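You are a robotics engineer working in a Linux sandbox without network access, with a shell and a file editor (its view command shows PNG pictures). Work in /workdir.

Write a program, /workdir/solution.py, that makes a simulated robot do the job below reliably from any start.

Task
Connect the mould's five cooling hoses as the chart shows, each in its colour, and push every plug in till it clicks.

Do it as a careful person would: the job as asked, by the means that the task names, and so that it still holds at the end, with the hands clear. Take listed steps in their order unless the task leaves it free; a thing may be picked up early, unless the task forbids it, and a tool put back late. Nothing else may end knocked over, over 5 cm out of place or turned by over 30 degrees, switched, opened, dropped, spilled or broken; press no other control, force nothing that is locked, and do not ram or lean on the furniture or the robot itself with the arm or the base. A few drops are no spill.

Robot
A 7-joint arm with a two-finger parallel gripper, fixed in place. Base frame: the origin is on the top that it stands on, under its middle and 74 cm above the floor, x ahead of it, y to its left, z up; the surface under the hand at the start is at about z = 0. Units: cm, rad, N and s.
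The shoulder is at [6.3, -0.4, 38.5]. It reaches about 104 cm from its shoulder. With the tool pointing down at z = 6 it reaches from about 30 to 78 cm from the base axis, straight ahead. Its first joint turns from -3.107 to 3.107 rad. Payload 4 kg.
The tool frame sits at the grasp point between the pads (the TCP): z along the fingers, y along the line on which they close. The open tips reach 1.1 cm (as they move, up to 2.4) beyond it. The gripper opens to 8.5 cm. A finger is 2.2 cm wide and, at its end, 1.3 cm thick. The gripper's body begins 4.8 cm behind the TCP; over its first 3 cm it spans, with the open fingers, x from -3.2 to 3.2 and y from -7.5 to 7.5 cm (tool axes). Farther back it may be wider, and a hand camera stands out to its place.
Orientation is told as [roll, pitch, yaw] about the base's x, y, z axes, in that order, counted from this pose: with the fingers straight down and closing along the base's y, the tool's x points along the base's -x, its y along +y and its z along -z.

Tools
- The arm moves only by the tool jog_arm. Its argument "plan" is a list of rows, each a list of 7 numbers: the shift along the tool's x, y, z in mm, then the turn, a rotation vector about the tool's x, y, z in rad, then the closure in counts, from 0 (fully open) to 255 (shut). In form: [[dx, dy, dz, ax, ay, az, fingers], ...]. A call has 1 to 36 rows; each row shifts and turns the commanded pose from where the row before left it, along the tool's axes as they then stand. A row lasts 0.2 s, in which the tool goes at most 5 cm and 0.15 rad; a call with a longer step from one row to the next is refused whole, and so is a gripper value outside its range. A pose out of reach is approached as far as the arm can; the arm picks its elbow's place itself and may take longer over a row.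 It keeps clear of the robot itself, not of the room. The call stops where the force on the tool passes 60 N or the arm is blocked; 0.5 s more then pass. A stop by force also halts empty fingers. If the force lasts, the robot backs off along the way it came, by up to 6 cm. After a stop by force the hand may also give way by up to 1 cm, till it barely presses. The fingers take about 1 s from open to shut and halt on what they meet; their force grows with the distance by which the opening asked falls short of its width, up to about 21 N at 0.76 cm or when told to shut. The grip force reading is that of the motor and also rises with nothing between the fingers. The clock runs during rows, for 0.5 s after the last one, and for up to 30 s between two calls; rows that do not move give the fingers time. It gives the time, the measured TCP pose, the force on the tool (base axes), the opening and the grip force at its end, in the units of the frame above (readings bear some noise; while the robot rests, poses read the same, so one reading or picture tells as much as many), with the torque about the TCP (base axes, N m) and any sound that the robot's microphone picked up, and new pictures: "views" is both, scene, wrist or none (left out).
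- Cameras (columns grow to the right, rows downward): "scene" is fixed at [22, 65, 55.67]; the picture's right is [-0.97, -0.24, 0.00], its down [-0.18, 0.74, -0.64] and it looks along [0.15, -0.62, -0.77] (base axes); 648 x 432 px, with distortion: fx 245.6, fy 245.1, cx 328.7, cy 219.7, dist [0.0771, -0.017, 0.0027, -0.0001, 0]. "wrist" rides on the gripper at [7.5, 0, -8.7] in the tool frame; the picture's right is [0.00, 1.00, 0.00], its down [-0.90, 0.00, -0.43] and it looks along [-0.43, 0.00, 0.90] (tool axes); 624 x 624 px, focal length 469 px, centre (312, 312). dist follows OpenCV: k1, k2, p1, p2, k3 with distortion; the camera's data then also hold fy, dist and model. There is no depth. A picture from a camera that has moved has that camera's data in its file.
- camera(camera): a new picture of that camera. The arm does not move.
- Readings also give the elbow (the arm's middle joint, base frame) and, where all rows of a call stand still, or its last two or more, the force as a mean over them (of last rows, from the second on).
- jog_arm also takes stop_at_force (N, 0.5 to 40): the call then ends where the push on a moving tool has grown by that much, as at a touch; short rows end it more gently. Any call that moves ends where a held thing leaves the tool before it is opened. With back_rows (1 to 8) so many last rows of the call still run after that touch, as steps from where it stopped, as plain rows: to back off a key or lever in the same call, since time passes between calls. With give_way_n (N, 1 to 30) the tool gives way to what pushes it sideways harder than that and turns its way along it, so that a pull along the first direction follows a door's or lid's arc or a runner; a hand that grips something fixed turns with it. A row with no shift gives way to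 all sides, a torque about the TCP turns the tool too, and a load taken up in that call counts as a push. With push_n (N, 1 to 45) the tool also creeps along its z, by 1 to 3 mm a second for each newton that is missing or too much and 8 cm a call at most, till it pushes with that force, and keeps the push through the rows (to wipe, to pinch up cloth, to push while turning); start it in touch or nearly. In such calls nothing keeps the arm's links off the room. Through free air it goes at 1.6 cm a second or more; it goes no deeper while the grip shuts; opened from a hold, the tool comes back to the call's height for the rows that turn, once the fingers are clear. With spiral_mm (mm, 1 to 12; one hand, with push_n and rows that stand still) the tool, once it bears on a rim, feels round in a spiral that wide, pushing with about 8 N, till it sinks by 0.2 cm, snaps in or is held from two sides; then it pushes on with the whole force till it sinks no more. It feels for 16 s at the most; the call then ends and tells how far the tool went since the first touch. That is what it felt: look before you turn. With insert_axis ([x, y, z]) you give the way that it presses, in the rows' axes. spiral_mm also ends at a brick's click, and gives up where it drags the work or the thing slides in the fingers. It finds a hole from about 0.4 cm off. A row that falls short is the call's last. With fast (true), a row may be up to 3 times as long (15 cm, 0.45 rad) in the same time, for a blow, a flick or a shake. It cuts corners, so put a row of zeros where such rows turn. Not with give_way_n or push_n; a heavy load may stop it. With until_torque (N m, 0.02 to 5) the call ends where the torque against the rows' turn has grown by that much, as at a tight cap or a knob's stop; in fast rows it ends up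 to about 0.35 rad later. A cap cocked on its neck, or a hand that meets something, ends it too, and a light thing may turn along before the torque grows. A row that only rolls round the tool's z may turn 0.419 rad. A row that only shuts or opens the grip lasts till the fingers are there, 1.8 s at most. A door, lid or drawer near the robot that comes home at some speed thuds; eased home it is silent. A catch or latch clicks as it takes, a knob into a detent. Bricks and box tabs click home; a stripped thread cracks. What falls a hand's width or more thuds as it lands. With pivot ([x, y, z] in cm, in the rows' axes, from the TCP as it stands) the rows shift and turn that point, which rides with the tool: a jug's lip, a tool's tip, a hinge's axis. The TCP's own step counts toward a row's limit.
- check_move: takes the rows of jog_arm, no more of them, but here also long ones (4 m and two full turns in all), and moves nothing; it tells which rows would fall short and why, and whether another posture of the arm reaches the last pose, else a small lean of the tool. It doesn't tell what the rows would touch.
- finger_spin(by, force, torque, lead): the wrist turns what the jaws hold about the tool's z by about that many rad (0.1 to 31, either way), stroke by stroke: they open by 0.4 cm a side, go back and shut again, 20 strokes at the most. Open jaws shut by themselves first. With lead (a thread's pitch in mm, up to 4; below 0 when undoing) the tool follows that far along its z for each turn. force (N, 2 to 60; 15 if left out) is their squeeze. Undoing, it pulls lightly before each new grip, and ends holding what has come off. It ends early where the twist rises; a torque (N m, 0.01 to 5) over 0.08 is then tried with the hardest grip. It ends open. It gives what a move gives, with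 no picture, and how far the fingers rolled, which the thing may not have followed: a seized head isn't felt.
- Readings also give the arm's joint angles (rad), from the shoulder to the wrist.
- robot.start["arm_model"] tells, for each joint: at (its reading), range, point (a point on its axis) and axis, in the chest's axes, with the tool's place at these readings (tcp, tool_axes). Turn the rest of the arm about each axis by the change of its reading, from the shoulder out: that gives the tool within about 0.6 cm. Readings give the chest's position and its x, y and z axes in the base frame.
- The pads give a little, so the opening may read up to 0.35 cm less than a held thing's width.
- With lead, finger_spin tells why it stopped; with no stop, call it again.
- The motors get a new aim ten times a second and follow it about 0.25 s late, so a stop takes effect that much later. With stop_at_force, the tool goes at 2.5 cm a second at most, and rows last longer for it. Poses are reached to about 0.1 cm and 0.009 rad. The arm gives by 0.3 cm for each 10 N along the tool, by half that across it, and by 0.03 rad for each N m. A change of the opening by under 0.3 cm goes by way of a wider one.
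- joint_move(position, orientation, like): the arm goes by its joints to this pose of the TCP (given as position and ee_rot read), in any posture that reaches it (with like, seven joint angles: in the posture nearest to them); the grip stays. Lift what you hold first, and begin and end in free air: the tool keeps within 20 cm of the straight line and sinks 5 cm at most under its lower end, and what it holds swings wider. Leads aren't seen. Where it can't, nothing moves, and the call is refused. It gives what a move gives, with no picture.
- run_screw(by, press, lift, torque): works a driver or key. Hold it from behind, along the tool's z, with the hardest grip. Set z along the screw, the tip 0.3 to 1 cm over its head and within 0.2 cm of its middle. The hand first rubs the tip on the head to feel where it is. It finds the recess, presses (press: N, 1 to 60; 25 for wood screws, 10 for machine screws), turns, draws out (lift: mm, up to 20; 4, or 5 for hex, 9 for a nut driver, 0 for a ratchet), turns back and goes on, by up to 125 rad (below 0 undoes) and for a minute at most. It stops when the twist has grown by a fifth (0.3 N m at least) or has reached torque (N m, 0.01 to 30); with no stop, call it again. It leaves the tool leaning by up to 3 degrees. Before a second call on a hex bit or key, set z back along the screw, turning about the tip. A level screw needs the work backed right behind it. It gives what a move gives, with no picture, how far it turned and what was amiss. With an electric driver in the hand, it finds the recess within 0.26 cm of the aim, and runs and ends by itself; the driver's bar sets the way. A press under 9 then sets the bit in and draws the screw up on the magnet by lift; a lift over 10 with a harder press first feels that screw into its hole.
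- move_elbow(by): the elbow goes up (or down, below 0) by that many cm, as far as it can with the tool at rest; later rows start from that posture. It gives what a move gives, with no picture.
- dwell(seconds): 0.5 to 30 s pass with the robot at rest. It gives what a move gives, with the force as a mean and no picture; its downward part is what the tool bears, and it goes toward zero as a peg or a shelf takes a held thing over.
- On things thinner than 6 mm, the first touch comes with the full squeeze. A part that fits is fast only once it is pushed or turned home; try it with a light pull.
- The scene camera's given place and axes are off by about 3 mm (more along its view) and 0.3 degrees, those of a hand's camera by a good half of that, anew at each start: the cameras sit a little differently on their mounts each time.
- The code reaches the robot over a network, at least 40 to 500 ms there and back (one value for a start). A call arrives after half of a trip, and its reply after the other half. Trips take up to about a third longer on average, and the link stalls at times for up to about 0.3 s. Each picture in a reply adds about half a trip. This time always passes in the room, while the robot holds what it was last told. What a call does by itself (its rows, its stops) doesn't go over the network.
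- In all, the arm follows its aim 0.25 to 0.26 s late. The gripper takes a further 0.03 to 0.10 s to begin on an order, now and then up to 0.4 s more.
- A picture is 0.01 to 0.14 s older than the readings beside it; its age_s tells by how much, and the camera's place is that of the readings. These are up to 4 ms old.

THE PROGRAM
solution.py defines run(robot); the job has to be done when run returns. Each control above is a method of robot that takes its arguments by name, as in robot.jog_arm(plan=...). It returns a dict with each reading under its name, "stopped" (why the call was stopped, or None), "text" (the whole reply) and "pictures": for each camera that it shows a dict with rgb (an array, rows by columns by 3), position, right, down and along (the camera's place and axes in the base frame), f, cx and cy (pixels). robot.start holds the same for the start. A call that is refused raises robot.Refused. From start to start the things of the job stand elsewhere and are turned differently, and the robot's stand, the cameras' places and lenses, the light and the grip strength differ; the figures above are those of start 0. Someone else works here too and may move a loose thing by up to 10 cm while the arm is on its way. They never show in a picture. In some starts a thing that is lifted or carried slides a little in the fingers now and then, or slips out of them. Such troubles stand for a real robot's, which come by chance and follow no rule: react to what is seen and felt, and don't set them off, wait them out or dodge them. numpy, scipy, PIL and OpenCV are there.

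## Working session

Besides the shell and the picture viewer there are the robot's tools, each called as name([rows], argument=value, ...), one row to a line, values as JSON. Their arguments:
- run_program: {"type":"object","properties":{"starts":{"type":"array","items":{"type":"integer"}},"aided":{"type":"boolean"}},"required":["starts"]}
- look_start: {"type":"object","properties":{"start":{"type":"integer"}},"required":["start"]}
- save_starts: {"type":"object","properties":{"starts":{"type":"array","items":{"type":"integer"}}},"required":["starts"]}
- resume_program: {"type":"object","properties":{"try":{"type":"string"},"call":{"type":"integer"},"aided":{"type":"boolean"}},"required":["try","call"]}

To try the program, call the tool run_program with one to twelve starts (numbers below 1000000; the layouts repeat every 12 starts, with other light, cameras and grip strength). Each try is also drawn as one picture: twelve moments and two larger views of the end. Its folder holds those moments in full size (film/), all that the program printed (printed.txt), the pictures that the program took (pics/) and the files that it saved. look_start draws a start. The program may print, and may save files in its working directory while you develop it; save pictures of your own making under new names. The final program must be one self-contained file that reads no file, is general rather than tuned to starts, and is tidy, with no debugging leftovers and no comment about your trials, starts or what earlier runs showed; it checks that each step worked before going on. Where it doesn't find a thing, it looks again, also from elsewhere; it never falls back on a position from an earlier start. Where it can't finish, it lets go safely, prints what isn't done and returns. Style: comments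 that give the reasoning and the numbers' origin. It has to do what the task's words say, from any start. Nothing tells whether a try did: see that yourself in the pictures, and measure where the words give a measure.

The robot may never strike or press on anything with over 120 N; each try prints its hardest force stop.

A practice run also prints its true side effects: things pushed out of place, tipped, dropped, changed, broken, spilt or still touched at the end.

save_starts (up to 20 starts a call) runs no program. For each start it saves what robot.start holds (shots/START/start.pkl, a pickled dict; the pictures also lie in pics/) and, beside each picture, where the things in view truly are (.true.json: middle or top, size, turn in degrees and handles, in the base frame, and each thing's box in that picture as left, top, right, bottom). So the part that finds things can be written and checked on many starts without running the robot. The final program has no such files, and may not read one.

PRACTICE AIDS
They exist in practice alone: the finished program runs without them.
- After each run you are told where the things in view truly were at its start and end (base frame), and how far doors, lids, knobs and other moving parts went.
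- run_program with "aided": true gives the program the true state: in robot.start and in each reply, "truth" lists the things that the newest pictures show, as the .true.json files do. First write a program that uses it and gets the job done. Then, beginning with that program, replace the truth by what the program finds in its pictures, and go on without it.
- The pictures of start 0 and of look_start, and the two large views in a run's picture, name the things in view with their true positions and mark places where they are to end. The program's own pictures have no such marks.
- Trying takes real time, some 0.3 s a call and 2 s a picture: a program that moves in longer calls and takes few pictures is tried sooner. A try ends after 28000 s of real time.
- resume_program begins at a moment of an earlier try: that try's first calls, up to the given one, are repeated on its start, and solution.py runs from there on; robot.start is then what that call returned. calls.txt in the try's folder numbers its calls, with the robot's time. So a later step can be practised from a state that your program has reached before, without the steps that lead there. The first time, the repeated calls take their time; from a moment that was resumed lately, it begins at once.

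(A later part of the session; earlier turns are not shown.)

```bash
cd /workdir; sed -n 1,270p dev/p6_job.py
```

```text
# ---------------------------------------------------------------- the station

class Station:
    """The mould and the manifold, found and measured; and the looks at the hoses round them."""

    # Camera places and what they aim at, in the mould's frame: two from the front and two from
    # above. The hoses run along u, so it is this difference that tells their height.
    VIEWS = (((-26, 33, 44), (-20, 8, 6)), ((-27, 3, 55), (-22, 11, 4)),
             ((5, 3, 55), (2, 11, 4)), ((5, 33, 44), (0, 8, 6)))
    MORE_VIEWS = (((-10, 18, 60), (-10, 4, 6)), ((22, 14, 48), (6, 0, 6)), ((-12, -12, 52), (-8, -2, 6)))
    # The bores show dark, and so can be measured, from 15 to 35 degrees off their axis.
    SOCKET_VIEWS = (((0, 17, 38), (-3, 0, 10)), ((-14, 3, 41), (-12, 0, 9)), ((-21, 16, 36), (-22, 0, 8)),
                    ((12, 8, 40), (0, 0, 10)), ((-32, 10, 38), (-22, 0, 8)))

    def __init__(self, arm):
        self.arm = arm
        self.mount = Mount(arm, arm.robot.start["pictures"]["wrist"])
        self.blocks = Room()
        self.sockets, self.hoses = {}, []
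        self.origin, self.axes, self.yaw = np.zeros(3), np.eye(3), 0.0

    def world(self, uvz):
        return self.origin + np.asarray(uvz, float) @ self.axes.T

    def local(self, points):
        return (points - self.origin) @ self.axes

    def picture(self, fingers_hide=True):
        picture = self.arm.robot.camera(camera="wrist")["pictures"]["wrist"]
        view = View(picture, self.mount, self.arm.opening if fingers_hide else None)
        view.hide_behind(self.blocks.boxes)
        return view

    def look(self, eye, target, rolls=None):
        """A picture from near eye, as a list; it is empty if the arm can't get there."""
        rolls = np.arange(8) * math.pi / 4 if rolls is None else rolls
        shift, roll = (grid.ravel() for grid in np.meshgrid([0, 7, -7, -14], rolls))
        eyes = eye + shift[:, None] * unit(eye * [1, 1, 0])
        try:
            self.arm.travel(*self.mount.poses(eyes, target, heading(self.yaw + roll)), 0.25 * np.abs(shift))
        except NoWay:
            log('no way to look from', self.local(eye))
            return []
        return [self.picture()]

    def find(self):
        """Look round from high up till the pattern of the ten sockets shows, then measure it."""
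        first, best = math.atan2(self.arm.p[1], self.arm.p[0]), (None, None, 0.0)
        for turn, radius in ((0, 45), (-0.45, 55), (0.45, 55), (0, 65), (-0.9, 50), (0.9, 50), (-1.4, 50), (1.4, 50)):
            spot = radius * heading(first + turn)
            for view in self.look(45 * heading(first + turn) + 68 * UP, spot):
                best = max(best, sight_station(view), key=lambda sighting: sighting[2])
            log('sight', turn, best)
            if best[2] > 0.8:
                break
        if best[2] < 0.55:
            raise Stuck("the mould wasn't found")
        mould, manifold = best[:2]
        self.furnish(mould, manifold)
        views = self.sweep(self.VIEWS)
        for count, (eye, target) in enumerate(self.SOCKET_VIEWS, 1):
            # Different rolls tell the camera's mounting error from the blocks' places.
            views += self.look(self.world(eye), self.world(target), 2.1 * count + np.array([0, 0.7, -0.7]))
            if count >= 3:
                self.mount.error, *poses, self.sockets, fitting = calibrate(views, mould, manifold)
                if all(sum(name in block for _, name in fitting) >= 6 for block in (MOULD, MANIFOLD)):
                    self.furnish(*poses)
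                    return views
        raise Stuck("the sockets couldn't be measured")

    def furnish(self, mould, manifold):
        """Put the blocks into the arm's room. Their sizes are measured with the hand camera."""
        self.origin, self.yaw, self.axes = np.r_[mould[:2], 0], mould[2], spin(UP * mould[2])
        room = Room()
        room.add(self.world((0.7, 0, 4.15)), (11.7, 5.6, 4.15), self.yaw)
        room.add(np.r_[manifold[:2], 2.9], (5.6, 5.0, 2.9), manifold[2])
        self.blocks.boxes = room.boxes[:1] + room.boxes[-2:]
        for u in (-9.9, 11.3):
            room.add(self.world((u, 0, 4.2)), (1.1, 6.6, 4.2), self.yaw)  # the end plates
        room.add(self.world((-11.5, 0, 4.2)), (0.6, 3, 3), self.yaw)  # the locating ring
        room.add(self.world((-2.5, 5.9, 5.5)), (3.5, 0.4, 1.2), self.yaw)  # the latch
        room.add(np.r_[manifold[:2], 0.4], (7.5, 5.6, 0.4), manifold[2])  # the manifold's foot
        for at in {**block_sockets(MOULD, mould), **block_sockets(MANIFOLD, manifold)}.values():
            room.add(at - 2 * UP, (0.4, 0.4, 1.4), self.yaw, radius=0.6)
        # The chart, 42 cm wide and 27 high, stands loose somewhere behind the mould.
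        room.add(self.world((15, -25, 14)), (30, 18, 15), self.yaw)
        room.add(self.world((0, -60, 50)), (150, 17, 60), self.yaw)  # the wall
        self.arm.room = room
        self.arm.bows = np.array([(0, 0, 0), (0, 0, 8), (0, 0, 18), (0, 0, 30), (0, 12, 5), (12, 8, 12),
                                  (-12, 8, 12)]) @ self.axes.T

    def sweep(self, places):
        if self.arm.opening < WIDE - 0.5:
            self.arm.fingers(WIDE)  # that takes the fingers out of most of the picture
        nearest = min(places, places[::-1], key=lambda order: norm(self.world(order[0][0]) - self.arm.p))
        return [view for eye, target in nearest for view in self.look(self.world(eye), self.world(target))]

    def survey(self, home, views=None, thorough=False):
        """Trace all hoses, from more places if one is missing or doubtful."""
        views = views or self.sweep(self.VIEWS)
        for more in ([], self.MORE_VIEWS):
            if more or not thorough:
                views += self.sweep(more) if more else []
                for view in views:
                    view.hide_behind(self.blocks.boxes)
                    trail_maps(view)
                self.hoses = find_hoses(views, self.blocks, self.sockets, home)
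                self.arm.room = self.room_without()
                log_hoses(self, views)
                if len(self.hoses) == len(CHART) and all(hose.price < SURE for hose in self.hoses):
                    return

    def room_without(self, hose=None, near=None, span=8.0):
        """The arm's room with the hoses in it, but for one of them or its part near a point."""
        bodies = [np.zeros((0, 4))]
        for other in self.hoses:
            body = other.body()
            if other is not hose:
                bodies.append(body)
            elif near is not None:
                bodies.append(body[norm(body[:, :3] - near) > span])
        return self.arm.room.with_hoses(np.concatenate(bodies))


# ---------------------------------------------------------------- the work

SURE = 0.42  # rightly traced hoses come to a price of 0.1 to 0.3, lost traces to over 0.5
DEPTH = PLUG_LENGTH - HEX_END  # of a seated nipple
DETOUR = 6.0  # the price of having to move a hose before its plug can be taken


def partner(name):
    return next(line[3 - line.index(name)] for line in CHART if name in line)


class Job:
    def __init__(self, robot):
        self.arm = Arm(robot)
        self.station = Station(self.arm)
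        self.home = set()  # the sockets whose plugs have clicked in
        self.misses = []  # the plugs, as they lay, that couldn't be taken or seated
        self.front = 0.0  # the bench is known to reach this far to the front

    def work(self):
        arm, station = self.arm, self.station
        arm.line(arm.p + 8 * UP, step=4)
        station.survey(self.home, station.find())
        for _ in range(45):
            self.front = max([self.front] + [v for hose in station.hoses for _, v, z in station.local(hose.line) if z < 1])
            try:
                self.step()
                troubled = False
            except Stuck as trouble:
                print(f"Looking again: {trouble}.")
                log('TROUBLE', trouble)
                self.let_go()
                troubled = True
            if len(self.home) == 2 * len(CHART):
                return
            station.survey(self.home, thorough=troubled and len(self.misses) % 2)

    def step(self):
        """Seat the plug that is next, or move a hose so that a plug can be taken."""
        tasks = self.tasks()
        if not tasks:
            raise Stuck("the next hose isn't plainly seen")
        plans = [plan for plan in (self.plan(*task) for task in tasks) if plan]
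        moves = []
        if not plans or min(plan[0] for plan in plans) > DETOUR + 2:
            moves = [move for move in (self.plan_shift(hose) for hose in {task[0] for task in tasks}) if move]
        if not plans + moves:
            raise Stuck("no plug can be reached")
        _, action, *details = min(plans + moves, key=lambda plan: plan[0])
        action(*details)

    def tasks(self):
        """The (hose, end, socket) that may come next: a hose once begun is finished first."""
        hoses = [hose for hose in self.station.hoses if hose.price < SURE + 0.1]
        if len(self.home) % 2:
            return [(hose, 1, partner(hose.plugs[0].socket)) for hose in hoses
                    if hose.seated == 1 and hose.plugs[1].score > 0]
        for stage in STAGES:
            lines = [line for line in stage if line[1] not in self.home]
            if lines:
                return [(hose, end, name) for colour, *names in lines for hose in hoses
                        if hose.colour == colour and not hose.seated
                        for end in (0, 1) if hose.plugs[end].score > 0 for name in names]

    # Choosing.

    def reachable(self, p, R, price, count):
        """Postures for the first poses, with room in the joints to come in along the fingers."""
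        q, owner = self.arm.kin.postures(p[:count], R[:count])
        p, R = p[owner], R[owner]
        back, reached = self.arm.kin.solve(p - 7 * R[:, :, 2], R, q, 8)
        margin = np.minimum(self.arm.kin.room_to_limits(q), self.arm.kin.room_to_limits(back))
        good = reached & (margin > 0.1) & (self.arm.gaps(back, READY)[0] > 0.8)
        return q[good], owner[good], (price[owner] + self.arm.strain(q))[good]

    def seatings(self, room, held, name):
        """Postures, tool axes and prices with which a held plug can be pushed into a socket."""
        turn = np.radians(np.arange(-75, 76, 15))
        R = stood_up(held, self.station.yaw - math.pi / 2 + turn)
        p = self.station.sockets[name] - R @ held.at(PLUG_LENGTH)
        balls = np.r_[finger_balls(READY), HAND_BALLS]
        stops = np.stack([p - DEPTH * UP, p + UP, p + UP - 3.5 * R[:, :, 2], p + UP - 7 * R[:, :, 2]], 1)
        centres = place(balls, stops, R[:, None])
        hard = (room.clearance(centres, balls[:, 3]) + 0.6 * (balls[:, 3] < 0.7)).min((1, 2))
        soft = room.hose_gap(centres, balls[:, 3]).min((1, 2))
        price = 1.2 * np.abs(turn) + 2 * np.maximum(0, 0.8 - hard) + 0.8 * np.maximum(0, 1 - soft)
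        order = [i for i in np.argsort(price) if hard[i] > 0.3]
        if not order:
            return np.zeros((0, 7)), R[:0], price[:0]
        q, owner, price = self.reachable(p[order], R[order], price[order], len(order))
        return q, R[order][owner], price

    def plan(self, hose, end, name):
        """The best hold on a plug for a socket, with a price; None if there is none."""
        station, plug, far = self.station, hose.plugs[end], hose.plugs[1 - end]
        p, R, price, lean = plug_holds(station.room_without(hose, plug.at(2.7)), plug)
        extra = self.aftermath(hose, end, name) + 3.5 * sum(plug.apart(miss) < 1.5 for miss in self.misses)
        if not len(p) or extra > 14:
            return None
        q, owner, price = self.reachable(p, R, price, 16)
        room, best = station.room_without(hose), None
        for value in np.unique(lean[owner]):
            some = np.flatnonzero(lean[owner] == value)
            goal, upright, cost = self.seatings(room, plug.in_tool(p[owner[some[0]]], R[owner[some[0]]]), name)
            if len(goal):
                # The hose shouldn't have to lie across the hand when the plug stands upright.
                away = dot(unit(upright[:, :, 2] * [1, 1, 0]), unit((far.back - station.sockets[name]) * [1, 1, 0]))
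                total = price[some, None] + 0.6 * norm(q[some, None] - goal) + cost + 4 * np.maximum(0, -0.5 - away)
                i = some[total.min(1).argmin()]
                if best is None or total.min() + extra < best[0]:
                    best = (total.min() + extra, self.connect, hose, end, name, p[owner[i]], R[owner[i]], q[i], value)
        log('  plan', hose.colour, end, name, station.local(plug.at(2.7)), 'holds', len(p), len(q), 'extra %.1f' % extra, best and 'total %.1f lean %.0f' % (best[0], math.degrees(best[-1])))
        return best

    def aftermath(self, hose, end, name):
        """A price for what seating a hose's first plug does to its other end and to other hoses."""
        if hose.seated:
            return 0.0
        station, far, mouth = self.station, hose.plugs[1 - end], self.station.sockets[name]
        line, price = resample(hose.line, 0.3), 0.0
        for other in station.hoses:
            if other is not hose and not other.seated:
                apart, index = cKDTree(line[:, :2]).query(resample(other.line, 0.3)[:, :2])
                over = (resample(other.line, 0.3)[:, 2] - line[index, 2])[apart < 0.4]
                price += 2.0 * (len(over) > 0 and over.max() > 0.3)  # it would be lifted along
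        way = (far.back - mouth) * [1, 1, 0]
        along = unit((far.back - hose.plugs[end].back) * [1, 1, 0])
        # Rising out of its socket and sinking to the bench takes 10 cm off a hose's span.
        span = HOSE_LENGTH[hose.colour] - 10
        if span < 20:
            return price
        price += 0.12 * max(0.0, span - way @ along)
        tail = Plug(hose.colour, mouth * [1, 1, 0] + span * unit(way) + 0.8 * UP, unit(way) + along)
        costs = plug_holds(station.room_without(hose), tail, LEANS[[0, 3, 5]], ROLLS[:1])[2]
        return price + min([DETOUR - 2, *costs]) + max(0.0, station.local(tail.at(PLUG_LENGTH))[1] - self.front)

    def plan_shift(self, hose):
        """A way to move a hose so that its loose plugs lie free, with a price; or None.

        A loose hose is carried; one with a seated plug is swung round that plug."""
        station, room = self.station, self.station.room_without(hose)
        loose = hose.plugs[hose.seated:]
        if hose.seated:
            pivot = hose.plugs[0].back
            motions = [(turn, np.zeros(3)) for turn in np.radians(np.r_[-150:-40:15, -40:41:5, 45:151:15]) if abs(turn) > 0.1]
```

```bash
cd /workdir; sed -n 271,500p dev/p6_job.py; cat dev/off.py dev/mk.sh
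```

```text
        else:
            pivot, chord = hose.line.mean(0), (hose.line[-1] - hose.line[0]) @ station.axes
            square = -math.atan(chord[1] / (chord[0] + 1e-9))  # the turn that lays it along the bench
            motions = [(turn, station.axes @ (u, v, 0)) for turn in (square, square + 0.3, square - 0.3)
                       for u in (-12, -6, 0, 6, 12) for v in (-3, 3, 6, 9, 12, 16)]
        rated = []
        for turn, shift in motions:
            turned = spin(UP * turn)
            offset = pivot + shift - turned @ pivot
            plugs = [plug.moved(offset, turned) for plug in loose]
            body = hose.body()[:, :3] @ turned.T + offset
            price = 0.04 * max(new.apart(old) for new, old in zip(plugs, loose))
            price += 2 * max(0.0, station.local(body)[:, 1].max() - self.front + 1)
            if not hose.seated:
                price += 0.5 * max(0.0, 13 - station.local(body)[:, 1].min())
                plugs = [Plug(hose.colour, plug.back * [1, 1, 0] + 0.8 * UP, (plug.axis + 0.2 * unit(plug.back - pivot - shift)) * [1, 1, 0]) for plug in plugs]
            for plug in plugs if price < 8 else ():
                # It won't land exactly there, so the places to either side count too.
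                for side in (-1.5, 0, 1.5):
                    near = plug.moved(side * square_to(plug.axis)[0], np.eye(3))
                    costs = plug_holds(room, near, LEANS[[0, 3]], ROLLS[:24:3])[2]
                    price += min([6.0, *costs]) / 3 / len(plugs)
                price += 0.2 * max(0.0, abs(norm(plug.back[:2]) - 55) - 25)
            rated.append((price, turned, offset))
        line = resample(np.r_[[hose.plugs[0].at(2.2)], hose.line, [hose.plugs[1].at(2.2)]], 1.5)
        tangents = unit(np.gradient(line, axis=0))
        usable = np.arange(5 * hose.seated, len(line))
        # A thin hose turns to fit the pads, so they may be set askew to keep the hand off a block.
        index, sign, askew = (grid.ravel() for grid in np.meshgrid(usable, (-1, 1), (0, -0.5, 0.5)))
        axes = sign[:, None] * (spin(askew[:, None] * UP) @ tangents[index, :, None])[..., 0]
        p, R, which, lean, _ = holds(line[index], axes, LEANS[[0, 3, 5]], ROLLS[:24:3])
        s = 1.5 * index[which]
        # The farther from the pinch, the more a plug lags behind.
        lag = s.max() - s if hose.seated else np.abs(s - s.max() / 2) * 0.6
        first = crowding(room, p, R) + 0.15 * lag + np.abs(askew[which]) + 0.5 * lean
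        first += sum(3.0 * (norm(p - miss.back) < 2) for miss in self.misses)
        order = [i for i in np.argsort(first) if first[i] < np.inf][:150]
        p, R, first = p[order], R[order], first[order]
        for price, turned, offset in sorted(rated, key=lambda entry: entry[0])[:4] if order else ():
            p1, R1 = p @ turned.T + offset, turned @ R
            if not hose.seated:
                p1[:, 2] = 0.9 - place(finger_balls(READY), 0 * p1, R1)[..., 2].min(1) + 0.6
            total = first + np.minimum(crowding(room, p1 + UP, R1), 9)
            best = np.argsort(total)
            q, owner, cost = self.reachable(p[best], R[best], total[best], 24)
            if len(q):
                i = best[owner]
                goal, reached = self.arm.kin.solve(p1[i], R1[i], q, 25)
                good = reached & (self.arm.kin.room_to_limits(goal) > 0.08) & (self.arm.gaps(goal, READY)[0] > 0)
                if good.any():
                    k = np.where(good, cost, np.inf).argmin()
                    log('  shift', hose.colour, 'price %.1f %.1f' % (price, cost[k]), station.local(p[i[k]]), '->', station.local(p1[i[k]]))
                    return DETOUR + 2 + price + 0.5 * cost[k], self.shift, hose, (p[i[k]], R[i[k]], q[k]), (p1[i[k]], R1[i[k]], goal[k])
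        return None

    # Doing.

    def grip(self, p, R, least, most):
        """Come in along the fingers, shut them, and check by the opening what they hold."""
        arm = self.arm
        arm.line(p - 2.5 * R[:, 2], R)
        arm.line(p, R, step=0.35, rest=1, stop_at_force=8)
        if not arm.stopped and norm(p - arm.p) > 0.07:
            arm.nudge(p - arm.p, stop_at_force=8)
        log('  at grip', arm.p - p, arm.force, arm.stopped)
        if norm(p - arm.p) > 0.6:
            raise Stuck("something is in the fingers' way")
        arm.fingers(0)
        log('  opening', arm.opening)
        if not least < arm.opening < most:
            arm.fingers(READY + 0.3)
            raise Stuck("the fingers didn't close on what they were to take")

    def back_off(self, rise):
        """Straight away from where the hand is, by the clearest way up."""
        arm = self.arm
        ways = unit(np.array([UP, UP + 0.6 * self.station.axes[:, 1], -arm.R[:, 2], UP - arm.R[:, 2]]))
        balls = np.r_[finger_balls(arm.opening), HAND_BALLS]
        centres = place(balls, arm.p + ways[:, None] * np.linspace(1.5, rise, 5)[:, None], arm.R)
        gaps = np.minimum(arm.room.clearance(centres, balls[:, 3]), 1.5).min(-1)
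        gaps += 0.3 * np.minimum(arm.room.hose_gap(centres, balls[:, 3]), 1.5).min(-1)
        arm.line(arm.p + rise * ways[(gaps.sum(1) + 0.5 * ways[:, 2]).argmax()], step=1.5)

    def shift(self, hose, start, end):
        arm, station = self.arm, self.station
        (p, R, q), (p1, R1, q1) = start, end
        log('SHIFT', hose.colour)
        self.misses.append(Plug(hose.colour, p, UP))
        arm.reach(p - 7 * R[:, 2], R, q, READY)
        self.grip(p, R, 0.4, 1.9)
        arm.room = station.room_without(hose)
        # Lift till the hose clears whatever lies between its two places.
        over_blocks = station.local(hose.body()[:, :3])[:, 1].min() < 3 and not hose.seated
        rise = 18 if over_blocks else 5
        self.back_off(rise)
        arm.tether = hose.seated and (hose.plugs[0].back, norm(p - hose.plugs[0].back) + 4)
        arm.reach(p1 + min(rise, 10) * UP, R1, q1)
        arm.tether = None
        arm.line(p1, R1, step=1.0, stop_at_force=6)
        arm.fingers(READY + 0.7)
        arm.line(arm.p - 7 * arm.R[:, 2])

    def connect(self, hose, end, name, p, R, q, lean):
        log('CONNECT', hose.colour, end, name)
        self.misses.append(hose.plugs[end])
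        held = self.take(hose, hose.plugs[end], p, R, q, lean)
        held = self.carry(hose, hose.plugs[1 - end], held, name)
        self.seat(held, name)
        self.misses.clear()

    def take(self, hose, plug, p, R, q, lean):
        """Measure a plug from two places near it, take it, and give its pose in the tool's frame."""
        arm, station = self.arm, self.station
        roll, back = (grid.ravel() for grid in np.meshgrid([0.45, -0.45, 0.28, -0.28], [9.0, 14.0]))
        rolled = spin(roll[:, None] * plug.axis)
        aside = plug.back + rolled @ (p - plug.back) - back[:, None] * (rolled @ R[:, 2])
        arm.travel(aside, rolled @ R, 0.1 * back - 3 * np.abs(roll), near=q, opening=READY)
        views = [station.picture()]
        arm.reach(p - 7 * R[:, 2], R, q)
        views.append(station.picture())
        seen = fit_plug(views, plug, FINE)
        log_plug(self, 'close', seen, plug)
        if seen.score < 0.4 or seen.apart(plug) > 1.8:
            raise Stuck("the plug isn't where it was")
        ps, Rs, price, _ = plug_holds(station.room_without(hose, plug.at(2.7)), seen, [lean])
        if not len(ps) or norm(turn_between(R, Rs)).min() > 0.4:
            raise Stuck("the plug lies too tight")
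        best = (price + 8 * norm(turn_between(R, Rs))).argmin()
        self.grip(ps[best], Rs[best], 1.25, 1.85)
        held = seen.in_tool(arm.p, arm.R)
        # The pads have centred it.
        held = Plug(hose.colour, held.back * [1, 0, 1], held.axis * [1, 0, 1])
        arm.room = station.room_without(hose)
        self.back_off(9)
        return held

    def check_held(self, held):
        """The held plug as it sits now."""
        arm = self.arm
        seen = fit_held(self.station.picture(fingers_hide=False), held.moved(arm.p, arm.R), arm.R)
        log_plug(self, 'held', seen, held.moved(arm.p, arm.R))
        if arm.opening < 1.1 or seen.score < 0.3:
            raise Stuck("the plug has slipped out of the fingers")
        seen = seen.in_tool(arm.p, arm.R)
        return Plug(held.colour, seen.back * [1, 0, 1], seen.axis * [1, 0, 1])

    def carry(self, hose, far, held, name):
        """Bring the held plug over its socket, upright; gives its pose in the tool's frame."""
        arm, station, mouth = self.arm, self.station, self.station.sockets[name]
        arm.load = np.c_[held.at(np.array([0.5, 2.5, 4.7])), [0.8] * 3]
        arm.tether = (far.back, HOSE_LENGTH[hose.colour] - 3 if hose.seated else np.inf)
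        q, R, price = self.seatings(arm.room, held, name)
        if not len(q):
            raise NoWay(f"socket {name} can't be reached with this hold")
        tip, way = held.at(PLUG_LENGTH), unit((far.back - mouth) * [1, 1, 0])
        inward = unit(R[:, :, 2] * [1, 1, 0])
        price = price + 4 * np.maximum(0, -0.5 - inward @ way)
        wait = mouth + 2 * UP - 7 * inward
        # A free hose falls to the side that its plug last leant to: make that beside the hand.
        side = np.sign(np.cross(inward, way)[:, 2:] + 1e-9)
        fall = side * np.cross(UP, inward) - 0.35 * inward
        leaning = spin((0.0 if hose.seated else 0.6) * unit(np.cross(UP, fall))) @ R
        best = arm.travel(wait - 3 * inward + UP - leaning @ tip, leaning, price, near=q)
        R = R[best]
        arm.reach(wait[best] - R @ tip, R, arm.q)
        arm.tether = None
        held = self.check_held(held)
        R = stood_up(held, np.arctan2(inward[best, 1:2], inward[best, :1]))[0]
        arm.line(mouth + 1.5 * UP - R @ held.at(PLUG_LENGTH), R, step=1.5)
        return held

    def seat(self, held, name):
        """Push the held plug into the socket under it till it clicks, try it, and let go."""
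        arm, mouth = self.arm, self.station.sockets[name]
        inward, R = unit(arm.R[:, 2] * [1, 1, 0]), arm.R

        def tip():
            return arm.p + arm.R @ held.at(PLUG_LENGTH) - mouth

        clicked = False
        # The picture leaves the tip's place along the fingers least sure, so feel along that line.
        for along in (0.0, -0.22, 0.22, -0.44, 0.44):
            aim = along * inward + 0.4 * UP
            arm.line(arm.p + aim - tip(), R, step=0.6)
            arm.nudge((aim - tip()) * [1, 1, 0])
            log_truth(self, 'hover', held, mouth)
            arm.line(arm.p - 1.5 * UP, R, step=0.1, stop_at_force=9)
            clicked = "snap" in arm.heard
            log('  poke', along, tip(), arm.force, arm.heard, bool(arm.stopped))
            if clicked or tip()[2] < -0.45:
                break
        else:
            raise Stuck(f"the plug didn't find socket {name}")
        for force in (20, 32):
            if not clicked:
                arm.line(arm.p - 2.4 * UP, step=0.1, stop_at_force=force)
                clicked = "snap" in arm.heard
                log('  push', tip(), arm.force, arm.heard, bool(arm.stopped))
        if not clicked:
            raise Stuck(f"the plug didn't click in socket {name}")
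        self.home.add(name)
        arm.room.add(mouth + 2 * UP, (0, 0, 1.3), radius=HEX_RADIUS)
        arm.load = arm.load[:0]
        arm.fingers(READY + 0.5)
        arm.line(arm.p - 7 * arm.R[:, 2])
        arm.line(arm.p + 7 * (UP - inward), step=3)

    def let_go(self):
        """Lay down what is held, in front of the blocks, and take the hand away."""
        arm = self.arm
        arm.tether, arm.load = None, arm.load[:0]
        if arm.closure == 255:
            arm.fingers(READY + 0.5)
        if arm.p[2] < 28:
            self.back_off(9)


def run(robot):
    job = Job(robot)
    try:
        job.work()
    except Stuck as trouble:
        print(f"Giving up: {trouble}.")
        log('GIVING UP', trouble)
        job.let_go()
    for colour, *names in CHART:
        if not job.home.issuperset(names):
            print(f"Not done: the {colour} hose from {names[0]} to {names[1]}.")
    log('END', sorted(job.home), 'cpu %.0f' % time.process_time())
    job.station.survey(job.home)
import glob, os, json, types
__name__ = 'offline'
for f in ['p1_geom.py', 'dbg.py'] + sorted(glob.glob('/workdir/dev/p[2-9]*.py')):
    exec(compile(open(os.path.join('/workdir/dev', f)).read(), f, 'exec'))
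def loadpic(f):
    f = f.replace('.png', '').replace('.json', '')
    d = json.load(open(f + '.json')); d = {k: (np.array(v) if isinstance(v, list) else v) for k, v in d.items()}
    d['rgb'] = cv2.imread(f + '.png')[..., ::-1].copy(); return d
def start_of(n):
    s = pickle.load(open(f'/workdir/shots/{n}/start.pkl', 'rb')); a = Arm(types.SimpleNamespace(start=s))
    return a, Mount(a, s['pictures']['wrist'])
def survey_dir(n): return glob.glob(f'/workdir/runs/00[89]_start{n}')[0]
def survey_pics(n): return [loadpic(f) for f in sorted(glob.glob(survey_dir(n) + '/pics/*wrist.png'))[1:]]
def save(name, ims, cols):
    ims = list(ims)
    while len(ims) % cols: ims.append(np.zeros_like(ims[0]))
    cv2.imwrite('/workdir/v/' + name, np.vstack([np.hstack(ims[i:i + cols]) for i in range(0, len(ims), cols)])[..., ::-1])
STA = pickle.load(open('/workdir/dev/station.pkl', 'rb'))
def blocks_of(n):
    mo = STA[n][1]; Rm = spin(UP * mo[2]); o = np.r_[mo[:2], 0]; r = Room(); r.boxes = r.boxes[:1]
    r.add(o + Rm @ [0.7, 0, 4.15], (11.7, 5.8, 4.15), mo[2]); r.add(o + Rm @ [-25, 0, 2.9], (5.6, 5, 2.9), mo[2]); return r.boxes
def true_plugs(T):
    out = []
    for t in T:
        if t['name'].endswith(' hose'):
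            for e in np.unique(np.array(t['corners']), axis=0):
                c = [np.array(x['centre']) for x in T if x['name'] == 'hose plug']
                c = sorted(c, key=lambda x: abs(norm(x - e) - 2.5))
                if c and abs(norm(c[0] - e) - 2.5) < 0.2: out.append(Plug(t['name'].split()[0], c[0] - 2.7 * unit(c[0] - e), c[0] - e))
    return out
def draw(v, hoses, size=480):
    im = (np.clip(v.rgb, 0, 1) * 255).astype(np.uint8).copy()
    for i, h in enumerate(hoses):
        col = [(0, 255, 0), (255, 255, 0), (255, 0, 255), (0, 255, 255), (255, 255, 255)][i % 5]
        cv2.polylines(im, [np.int32(v.project(h.line) * 8)], False, col, 1, cv2.LINE_AA, 3)
        for p in h.plugs: cv2.arrowedLine(im, *[tuple(map(int, x)) for x in v.project(p.at(np.array([0, 5.4])))], col, 1, cv2.LINE_AA, tipLength=.3)
    return cv2.resize(im, (size, size), interpolation=cv2.INTER_AREA)
def check(hoses, TT, tol=.5):
    T = []
    for tt in TT:
        for q in true_plugs(tt):
            if all(q.apart(x) > .3 for x in T): T.append(q)
    pl = [p for h in hoses for p in h.plugs]
    for q in T:
        p = min(pl, key=lambda p: p.apart(q))
        if p.apart(q) > tol: print('  OFF', q.colour, q.at(2.7), p.colour, '%.2f' % p.score, p.at(2.7) - q.at(2.7), '%.0f deg' % np.degrees(np.arccos(min(1, p.axis @ q.axis))))
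    C = [(t['name'][:-5], np.array(t['centre'])) for tt in TT for t in tt if t['name'].endswith(' hose')]
    print('  ', [(h.colour, round(float(h.price), 2), [round(float(p.score), 2) for p in h.plugs], round(float(min(norm(resample(h.line, .2) - c).min() for k, c in C if k == h.colour)), 2)) for h in hoses])
cd /workdir/dev; cat p1_geom.py dbg.py p[2-9]*.py > ../solution.py; python3 -m py_compile ../solution.py
```

run_program(starts=[10,0], aided=true)

```text
start 10: the program ran to its end; ended at 1155 s after 557 calls; force stops 0; side effects: none; picture: runs/012_start10/film.png
truly, at the start (base frame, cm): blue hose middle [61.9, 25.0, 0.5]; hose plug middle [85.4, 25.2, 0.8], turned 176.0 degrees; hose plug middle [38.4, 25.2, 0.8], turned -169.0 degrees; red hose middle [43.7, 22.2, 0.5]; hose plug middle [71.2, 21.9, 0.8], turned 166.0 degrees; hose plug middle [16.2, 23.1, 0.8], turned -179.0 degrees; blue hose middle [47.0, 18.0, 0.5]; hose plug middle [70.5, 18.2, 0.8], turned 176.0 degrees; hose plug middle [23.5, 18.2, 0.8], turned -170.0 degrees; black hose middle [59.5, 13.1, 0.5]; hose plug middle [74.9, 14.7, 0.8], turned 9.0 degrees; hose plug middle [44.0, 12.4, 0.8], turned -2.0 degrees; red hose middle [49.5, 11.2, 0.5]; hose plug middle [76.9, 12.8, 0.8], turned 166.0 degrees; hose plug middle [22.0, 11.1, 0.8], turned 176.0 degrees; hose chart middle [83.8, -24.6, 13.3], turned 163.0 degrees
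truly, at the end (base frame, cm): blue hose middle [46.2, 4.7, 22.2]; hose plug middle [37.8, 3.8, 9.1], turned -83.0 degrees; hose plug middle [54.5, 3.8, 11.6], turned 121.0 degrees; red hose middle [42.8, -0.7, 23.9]; hose plug middle [54.5, -1.8, 11.6], turned -90.0 degrees; hose plug middle [32.2, -1.8, 9.1], turned -30.0 degrees; blue hose middle [48.5, -1.9, 21.7]; hose plug middle [60.5, -1.8, 11.6], turned -91.0 degrees; hose plug middle [37.8, -1.8, 9.1], turned 5.0 degrees; black hose middle [62.8, 3.8, 20.2]; hose plug middle [65.5, 3.8, 11.6], turned -90.0 degrees; hose plug middle [60.5, 3.9, 11.6], turned 39.0 degrees; red hose middle [48.8, 0.8, 22.3]; hose plug middle [65.5, -1.8, 11.6], turned -13.0 degrees; hose plug middle [32.2, 3.8, 9.1], turned 106.0 degrees

start 0: the program ran to its end; ended at 1346 s after 701 calls; force stops 0; side effects: none; picture: runs/012_start0/film.png
truly, at the start (base frame, cm): blue hose middle [38.4, 35.4, 0.8]; hose plug middle [61.6, 36.7, 0.8], turned 137.0 degrees; hose plug middle [16.4, 28.3, 1.5], turned -86.0 degrees; red hose middle [34.2, 33.9, 0.5]; hose plug middle [61.7, 32.8, 0.8], turned 160.0 degrees; hose plug middle [6.9, 36.7, 0.8], turned 174.0 degrees; blue hose middle [31.4, 28.6, 0.5]; hose plug middle [54.9, 28.8, 0.8], turned 7.0 degrees; hose plug middle [7.9, 28.9, 0.8], turned -7.0 degrees; black hose middle [36.4, 19.0, 0.5]; hose plug middle [51.9, 18.6, 0.8], turned 5.0 degrees; hose plug middle [20.9, 20.1, 0.8], turned -5.0 degrees; red hose middle [40.8, 21.1, 0.5]; hose plug middle [68.2, 17.8, 0.8], turned 143.0 degrees; hose plug middle [13.5, 24.3, 0.8], turned 180.0 degrees
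truly, at the end (base frame, cm): blue hose middle [35.8, 13.4, 22.4]; hose plug middle [44.5, 13.8, 11.6], turned -36.0 degrees; hose plug middle [27.8, 13.8, 9.1], turned 105.0 degrees; red hose middle [38.8, 10.4, 22.3]; hose plug middle [55.5, 8.2, 11.6], turned -31.0 degrees; hose plug middle [22.2, 13.8, 9.1], turned 106.0 degrees; blue hose middle [39.0, 7.9, 21.7]; hose plug middle [50.6, 8.2, 11.6], turned -8.0 degrees; hose plug middle [27.8, 8.2, 9.1], turned 106.0 degrees; black hose middle [53.4, 14.3, 20.0]; hose plug middle [50.5, 13.8, 11.6], turned 30.0 degrees; hose plug middle [55.5, 13.9, 11.6], turned -99.0 degrees; red hose middle [33.6, 9.9, 23.9]; hose plug middle [22.2, 8.3, 9.1], turned -30.0 degrees; hose plug middle [44.5, 8.2, 11.6], turned 120.0 degrees; hose chart middle [62.0, -6.5, 13.3], turned 178.0 degrees
```

```bash
cd /workdir; cat runs/012_start10/printed.txt; grep -v '^  plan' runs/012_start10/log.txt | cut -c1-190 | head -230
```

```text
sight 0 ((np.float64(60.051801712866485), np.float64(0.9526234812857837), np.float64(0.0)), (np.float64(35.051801712866485), np.float64(0.9526234812857837), np.float64(-0.017453292519943295)
calibrate 42 42 rms 0.16 err [ 0.07 -0.07 -0.03] [ 0.93 -0.83  0.94] dz -0.03
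survey 1 7 views cpu 13
    red 0.10 [17 12  1] 0.90 [-38  10   1] 0.86 top 1
    red 0.16 [-44  22   1] 0.66 [11 21  1] 0.90 top 1
    blue 0.18 [10 17  1] 0.89 [-36  17   1] 0.58 top 1
    blue 0.13 [25 24  1] 0.86 [-22  24   1] 0.85 top 1
    black 0.17 [-16  11   1] 0.76 [15 14  1] 0.78 top 1
CONNECT blue 0 3
  close score 0.92 moved [ 0.02 -0.04  0.  ] [-0.02 -0.01  0.02] true err [-0.03  0.05  0.06] axis [-0.01 -0.    0.01]
  at grip [0.01 0.01 0.03] [-0.3  0.2 -0.2] None
  opening 1.45
  held score 0.80 moved [-0.14  0.1   0.18] [ 0.    0.01 -0.  ] true err [-0.12  0.1   0.15] axis [ 0.01  0.01 -0.01]
  hover true tip [-0.04  0.46  0.43] thought [0.12 0.05 0.43]
  poke 0.0 [ 0.12  0.13 -0.  ] [-1.2  0.4  1.3]  True
  hover true tip [-0.03  0.56  0.43] thought [-0.05  0.15  0.36]
  poke -0.22 [ 0.02  0.13 -0.  ] [0.3 0.1 0. ]  True
  hover true tip [0.07 0.16 0.43] thought [ 0.03 -0.23  0.4 ]
  poke 0.22 [-0.06 -0.21 -0.78] [-4.3  2.   5.3]  False
  push [-0.02 -0.26 -1.41] [-0.9 -0.6  0.2] snap True
survey 2 4 views cpu 25
    red 0.12 [-38  10   1] 0.92 [17 12  1] 0.87 top 1
    red 0.14 [11 21  1] 0.89 [-44  22   1] 0.78 top 1
    blue 0.13 [25 24  2] 0.92 [-22  24   1] 0.87 top 2
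    blue 0.18 3 [-28  14   1] 0.87 top 20
    black 0.19 [15 14  1] 0.74 [-16  11   1] 0.74 top 1
CONNECT blue 1 B
  close score 0.91 moved [ 0.1  -0.01 -0.08] [-0.02 -0.01  0.03] true err [-0.13  0.05 -0.01] axis [-0.02 -0.02  0.02]
  at grip [ 0.09  0.09 -0.03] [-0.5  0.3  0. ] None
  opening 1.51
  held score 0.81 moved [ 0.23  0.14 -0.02] [ 0.04  0.01 -0.07] true err [0.07 0.13 0.02] axis [ 0.04  0.01 -0.07]
  hover true tip [ 0.14 -0.29  0.54] thought [-0.03 -0.05  0.41]
  poke 0.0 [ 0.06 -0.01 -0.07] [-0.1 -0.8  1.4]  True
  hover true tip [0.04 0.12 0.43] thought [0.02 0.25 0.33]
  poke -0.22 [-0.11  0.21 -0.81] [ 0.9 -0.3 -0.1]  True
  push [-0.11  0.2  -1.23] [-3.3 -0.1 -5.5]  True
  push [-0.1   0.03 -1.46] [-3.4 -1.4 -2.7] snap True
survey 3 4 views cpu 32
    red 0.12 [17 12  1] 0.87 [-38  10   1] 0.88 top 1
    red 0.14 [-44  22   1] 0.76 [11 21  1] 0.90 top 1
    blue 0.26 3 B top 26
    blue 0.12 [25 24  1] 0.92 [-22  24   1] 0.88 top 1
    black 0.20 [15 14  1] 0.74 [-16  11   1] 0.75 top 1
CONNECT red 1 5
  close score 0.94 moved [ 0.01 -0.04  0.02] [-0.01 -0.    0.01] true err [-0.02  0.06  0.1 ] axis [-0.01 -0.02  0.01]
  at grip [-0.02 -0.03  0.01] [ 0.3 -0.3  0. ] None
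  opening 1.46
  held score 0.81 moved [-0.13  0.09  0.14] [-0.01  0.01  0.01] true err [-0.14  0.12  0.16] axis [-0.01  0.01  0.01]
  hover true tip [-0.14  0.24  0.43] thought [-0.02  0.03  0.42]
  poke 0.0 [ 0.07  0.02 -0.03] [ 0.1 -0.1 -0.7]  True
  hover true tip [0.07 0.55 0.43] thought [0.04 0.21 0.37]
  poke -0.22 [ 0.03  0.18 -0.04] [ 0.2 -0.4  1.1]  True
  hover true tip [-0.03  0.15  0.43] thought [ 0.02 -0.24  0.37]
  poke 0.22 [-0.03 -0.24 -0.78] [-1.9  0.2  5.9]  False
  push [-0.01 -0.27 -1.46] [ 1.4 -0.6 -0.1] snap True
survey 4 4 views cpu 43
    red 0.18 5 [-39  22   1] 0.85 top 21
    red 0.11 [-38  10   1] 0.91 [17 12  1] 0.87 top 1
    blue 0.25 3 B top 28
    blue 0.12 [25 24  2] 0.92 [-22  24   1] 0.88 top 2
    black 0.18 [15 14  1] 0.76 [-16  11   1] 0.74 top 1
CONNECT red 1 D
  close score 0.88 moved [0.   0.04 0.05] [ 0.01 -0.01 -0.01] true err [-0.1   0.02 -0.  ] axis [-0.01 -0.03  0.01]
  at grip [ 0.    0.09 -0.06] [ 0.  -0.2  0. ] None
  opening 1.46
  held score 0.91 moved [0.04 0.12 0.15] [ 0.04  0.   -0.04] true err [-0.09  0.05  0.17] axis [ 0.04 -0.03 -0.04]
  hover true tip [-0.06  0.02  0.53] thought [-0.   -0.01  0.44]
  poke 0.0 [-0.06 -0.02 -0.81] [-0.5  0.6  0.8]  True
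  push [-0.07 -0.07 -1.4 ] [-0.8  0.  -0.9] snap True
survey 5 4 views cpu 51
    red 0.27 D 5 top 32
    red 0.11 [-38  10   1] 0.92 [17 12  1] 0.87 top 1
    blue 0.27 3 B top 26
    blue 0.11 [25 24  1] 0.91 [-22  24   1] 0.88 top 1
    black 0.19 [15 14  1] 0.75 [-16  11   1] 0.72 top 1
CONNECT red 0 C
  close score 0.94 moved [0.01 0.06 0.02] [-0.01 -0.    0.01] true err [-0.11 -0.01  0.01] axis [-0.01 -0.03  0.01]
  at grip [ 0.02 -0.07  0.01] [ 0.8  0.8 -0.1] None
  opening 1.47
  held score 0.76 moved [0.   0.1  0.16] [ 0.01 -0.   -0.01] true err [-0.13  0.09  0.12] axis [-0.01 -0.01  0.02]
  hover true tip [-0.17  0.13  0.53] thought [0.03 0.04 0.51]
  poke 0.0 [-0.01 -0.11 -0.74] [-0.8  1.   6.6]  False
  push [-0.01 -0.19 -1.37] [ 0.1 -1.4  0.6] snap True
survey 6 4 views cpu 60
    red 0.26 D 5 top 31
    red 0.18 C [15 12  1] 0.88 top 18
    blue 0.28 B 3 top 26
    blue 0.12 [25 24  1] 0.91 [-22  24   1] 0.89 top 1
    black 0.18 [15 14  1] 0.74 [-16  11   1] 0.81 top 1
  shift red price 0.6 1.8 [4.34 9.89 3.61] -> [ 2.62 15.35  3.61]
SHIFT red
  at grip [-0.01 -0.   -0.01] [ 0.7 -0.3  0.3] None
  opening 0.63
survey 7 4 views cpu 69
    red 0.27 D 5 top 31
    red 0.18 C [14 14  1] 0.88 top 18
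    blue 0.22 3 B top 28
    blue 0.13 [-22  24   1] 0.86 [25 24  1] 0.87 top 1
    black 0.18 [14 16  1] 0.76 [-16  11   1] 0.79 top 1
  shift red price 2.5 1.5 [ 8.11 11.36  2.77] -> [ 6.08 17.46  2.77]
SHIFT red
  at grip [ 0.02 -0.04  0.03] [-0.7  1.   1.6] None
  opening 0.63
survey 8 4 views cpu 77
    red 0.22 C [ 9 23  1] 0.90 top 17
    blue 0.23 3 B top 27
    blue 0.17 [-22  24   1] 0.84 [25 24  1] 0.87 top 1
    black 0.20 [15 18  1] 0.83 [-15  11   1] 0.78 top 1
survey 9 7 views cpu 86
    red 0.21 5 D top 32
    red 0.18 C [ 9 23  1] 0.89 top 17
    blue 0.22 B 3 top 27
    blue 0.16 [-22  24   1] 0.85 [25 24  1] 0.86 top 1
    black 0.25 [15 18  1] 0.83 [-15  11   1] 0.69 top 1
CONNECT red 1 2
  close score 0.86 moved [ 0.06 -0.03  0.01] [-0.01  0.    0.02] true err [-0.01  0.11  0.02] axis [-0.   -0.    0.01]
  at grip [-0.03  0.02 -0.03] [ 0.9 -0.3  0.1] None
  opening 1.48
  held score 0.92 moved [ 0.01  0.1  -0.  ] [ 0.02 -0.01 -0.04] true err [-0.02  0.12  0.12] axis [ 0.02  0.03 -0.03]
  hover true tip [-0.03  0.06  0.53] thought [-0.03  0.01  0.48]
  poke 0.0 [-0.02  0.09 -0.45] [-2.5  2.2  1.5]  True
  push [-0.01  0.06 -1.35] [-1.7  2.4  0.6] snap True
survey 10 4 views cpu 93
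    red 0.28 D 5 top 31
    red 0.24 C 2 top 28
    blue 0.28 3 B top 28
    blue 0.13 [-22  24   1] 0.87 [25 24  1] 0.91 top 1
    black 0.17 [15 18  1] 0.81 [-15  11   1] 0.81 top 1
CONNECT blue 0 6
  close score 0.89 moved [ 0.07  0.08 -0.01] [-0.01  0.    0.01] true err [-0.09  0.07 -0.04] axis [-0.01  0.01  0.01]
  at grip [-0.04 -0.02 -0.1 ] [-1.7  0.3  1.1] None
  opening 1.46
  held score 0.72 moved [-0.    0.07  0.24] [ 0.02 -0.01 -0.03] true err [-0.14  0.07  0.14] axis [ 0.01 -0.03 -0.01]
  hover true tip [-0.14  0.03  0.53] thought [-0.01 -0.    0.47]
  poke 0.0 [ 0.07 -0.06 -0.75] [0.6 1.8 5.9]  False
  push [ 0.14 -0.16 -1.4 ] [ 1.2 -0.7  1. ] snap True
survey 11 4 views cpu 101
    red 0.25 C 2 top 27
    blue 0.31 3 B top 26
    blue 0.20 6 [20 21  1] 0.84 top 21
    black 0.17 [15 18  1] 0.82 [-15  11   1] 0.80 top 1
survey 12 7 views cpu 107
    red 0.20 D 5 top 32
    red 0.16 2 C top 28
    blue 0.26 B 3 top 27
    blue 0.19 6 [20 21  1] 0.79 top 21
    black 0.21 [15 18  1] 0.82 [-15  11   1] 0.77 top 1
CONNECT blue 1 A
  close score 0.94 moved [ 0.16  0.04 -0.09] [-0.01 -0.01  0.01] true err [-0.08  0.04  0.  ] axis [-0.   -0.02  0.  ]
  at grip [-0.01 -0.01  0.02] [ 0.5  0.  -0.3] None
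  opening 1.49
  held score 0.92 moved [0.02 0.12 0.08] [ 0.02 -0.   -0.02] true err [-0.08  0.09  0.16] axis [ 0.02 -0.01 -0.02]
  hover true tip [-0.06  0.02  0.43] thought [-0.1   0.02  0.38]
  poke 0.0 [-0.06 -0.02 -0.83] [-1.7  0.5  6.3]  False
  push [-0.04 -0.   -1.38] [-0.1  0.9  1.4] snap True
survey 13 4 views cpu 114
    red 0.22 2 C top 28
    blue 0.32 3 B top 26
    blue 0.22 6 A top 29
    black 0.16 [15 18  1] 0.82 [-15  11   1] 0.81 top 1
survey 14 7 views cpu 120
    red 0.20 5 D top 32
    red 0.16 2 C top 27
    blue 0.27 3 B top 28
    blue 0.25 A 6 top 29
    black 0.20 [15 18  1] 0.83 [-15  11   1] 0.79 top 1
CONNECT black 0 1
  close score 0.81 moved [ 0.07 -0.03  0.04] [-0.01 -0.01  0.02] true err [-0.04  0.09  0.07] axis [-0.03  0.    0.04]
  at grip [ 0.03 -0.03  0.06] [ 1.2  0.  -1.1] None
  opening 1.48
  held score 0.62 moved [ 0.08  0.08 -0.05] [ 0.05  0.01 -0.08] true err [0.05 0.11 0.09] axis [ 0.02  0.01 -0.04]
  hover true tip [-0.04 -0.26  0.54] thought [-0.04  0.02  0.48]
  poke 0.0 [-0.07  0.23 -0.73] [-0.8  2.8  6.8]  False
  push [-0.02  0.12 -1.39] [-0.8  0.2  1.5] snap True
survey 15 4 views cpu 128
    red 0.24 C 2 top 28
    blue 0.31 3 B top 27
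    blue 0.23 A 6 top 29
    black 0.33 1 [-8 10  3] 0.50 top 19
survey 16 7 views cpu 134
    red 0.20 D 5 top 32
    red 0.16 C 2 top 28
    blue 0.27 B 3 top 27
    blue 0.24 A 6 top 29
    black 0.39 1 [-8 10  3] 0.46 top 18
CONNECT black 1 4
  close score 0.79 moved [0.17 0.01 0.08] [-0.02  0.03  0.02] true err [-0.07  0.09 -0.06] axis [-0.  0.  0.]
  at grip [-0.04  0.03 -0.08] [ 0.2 -0.1  0.2] None
  opening 1.48
  held score 0.57 moved [-0.09  0.11  0.25] [ 0.   -0.01 -0.  ] true err [-0.12  0.04  0.15] axis [ 0.   -0.02 -0.  ]
  hover true tip [-0.04  2.93  2.95] thought [-0.04  0.07  0.48]
  poke 0.0 [ 0.01 -0.14 -0.76] [-0.9 -3.2  5. ]  False
  push [-0.01 -0.12 -1.4 ] [ 0.  -3.5  1.4] snap True
END ['1', '2', '3', '4', '5', '6', 'A', 'B', 'C', 'D'] cpu 136
survey 17 4 views cpu 141
    red 0.27 D 5 top 31
    red 0.23 2 C top 28
    blue 0.38 3 B top 26
    blue 0.24 6 A top 29
survey 18 7 views cpu 146
    red 0.20 D 5 top 32
    red 0.16 2 C top 28
    blue 0.28 B 3 top 27
    blue 0.25 6 A top 30
```

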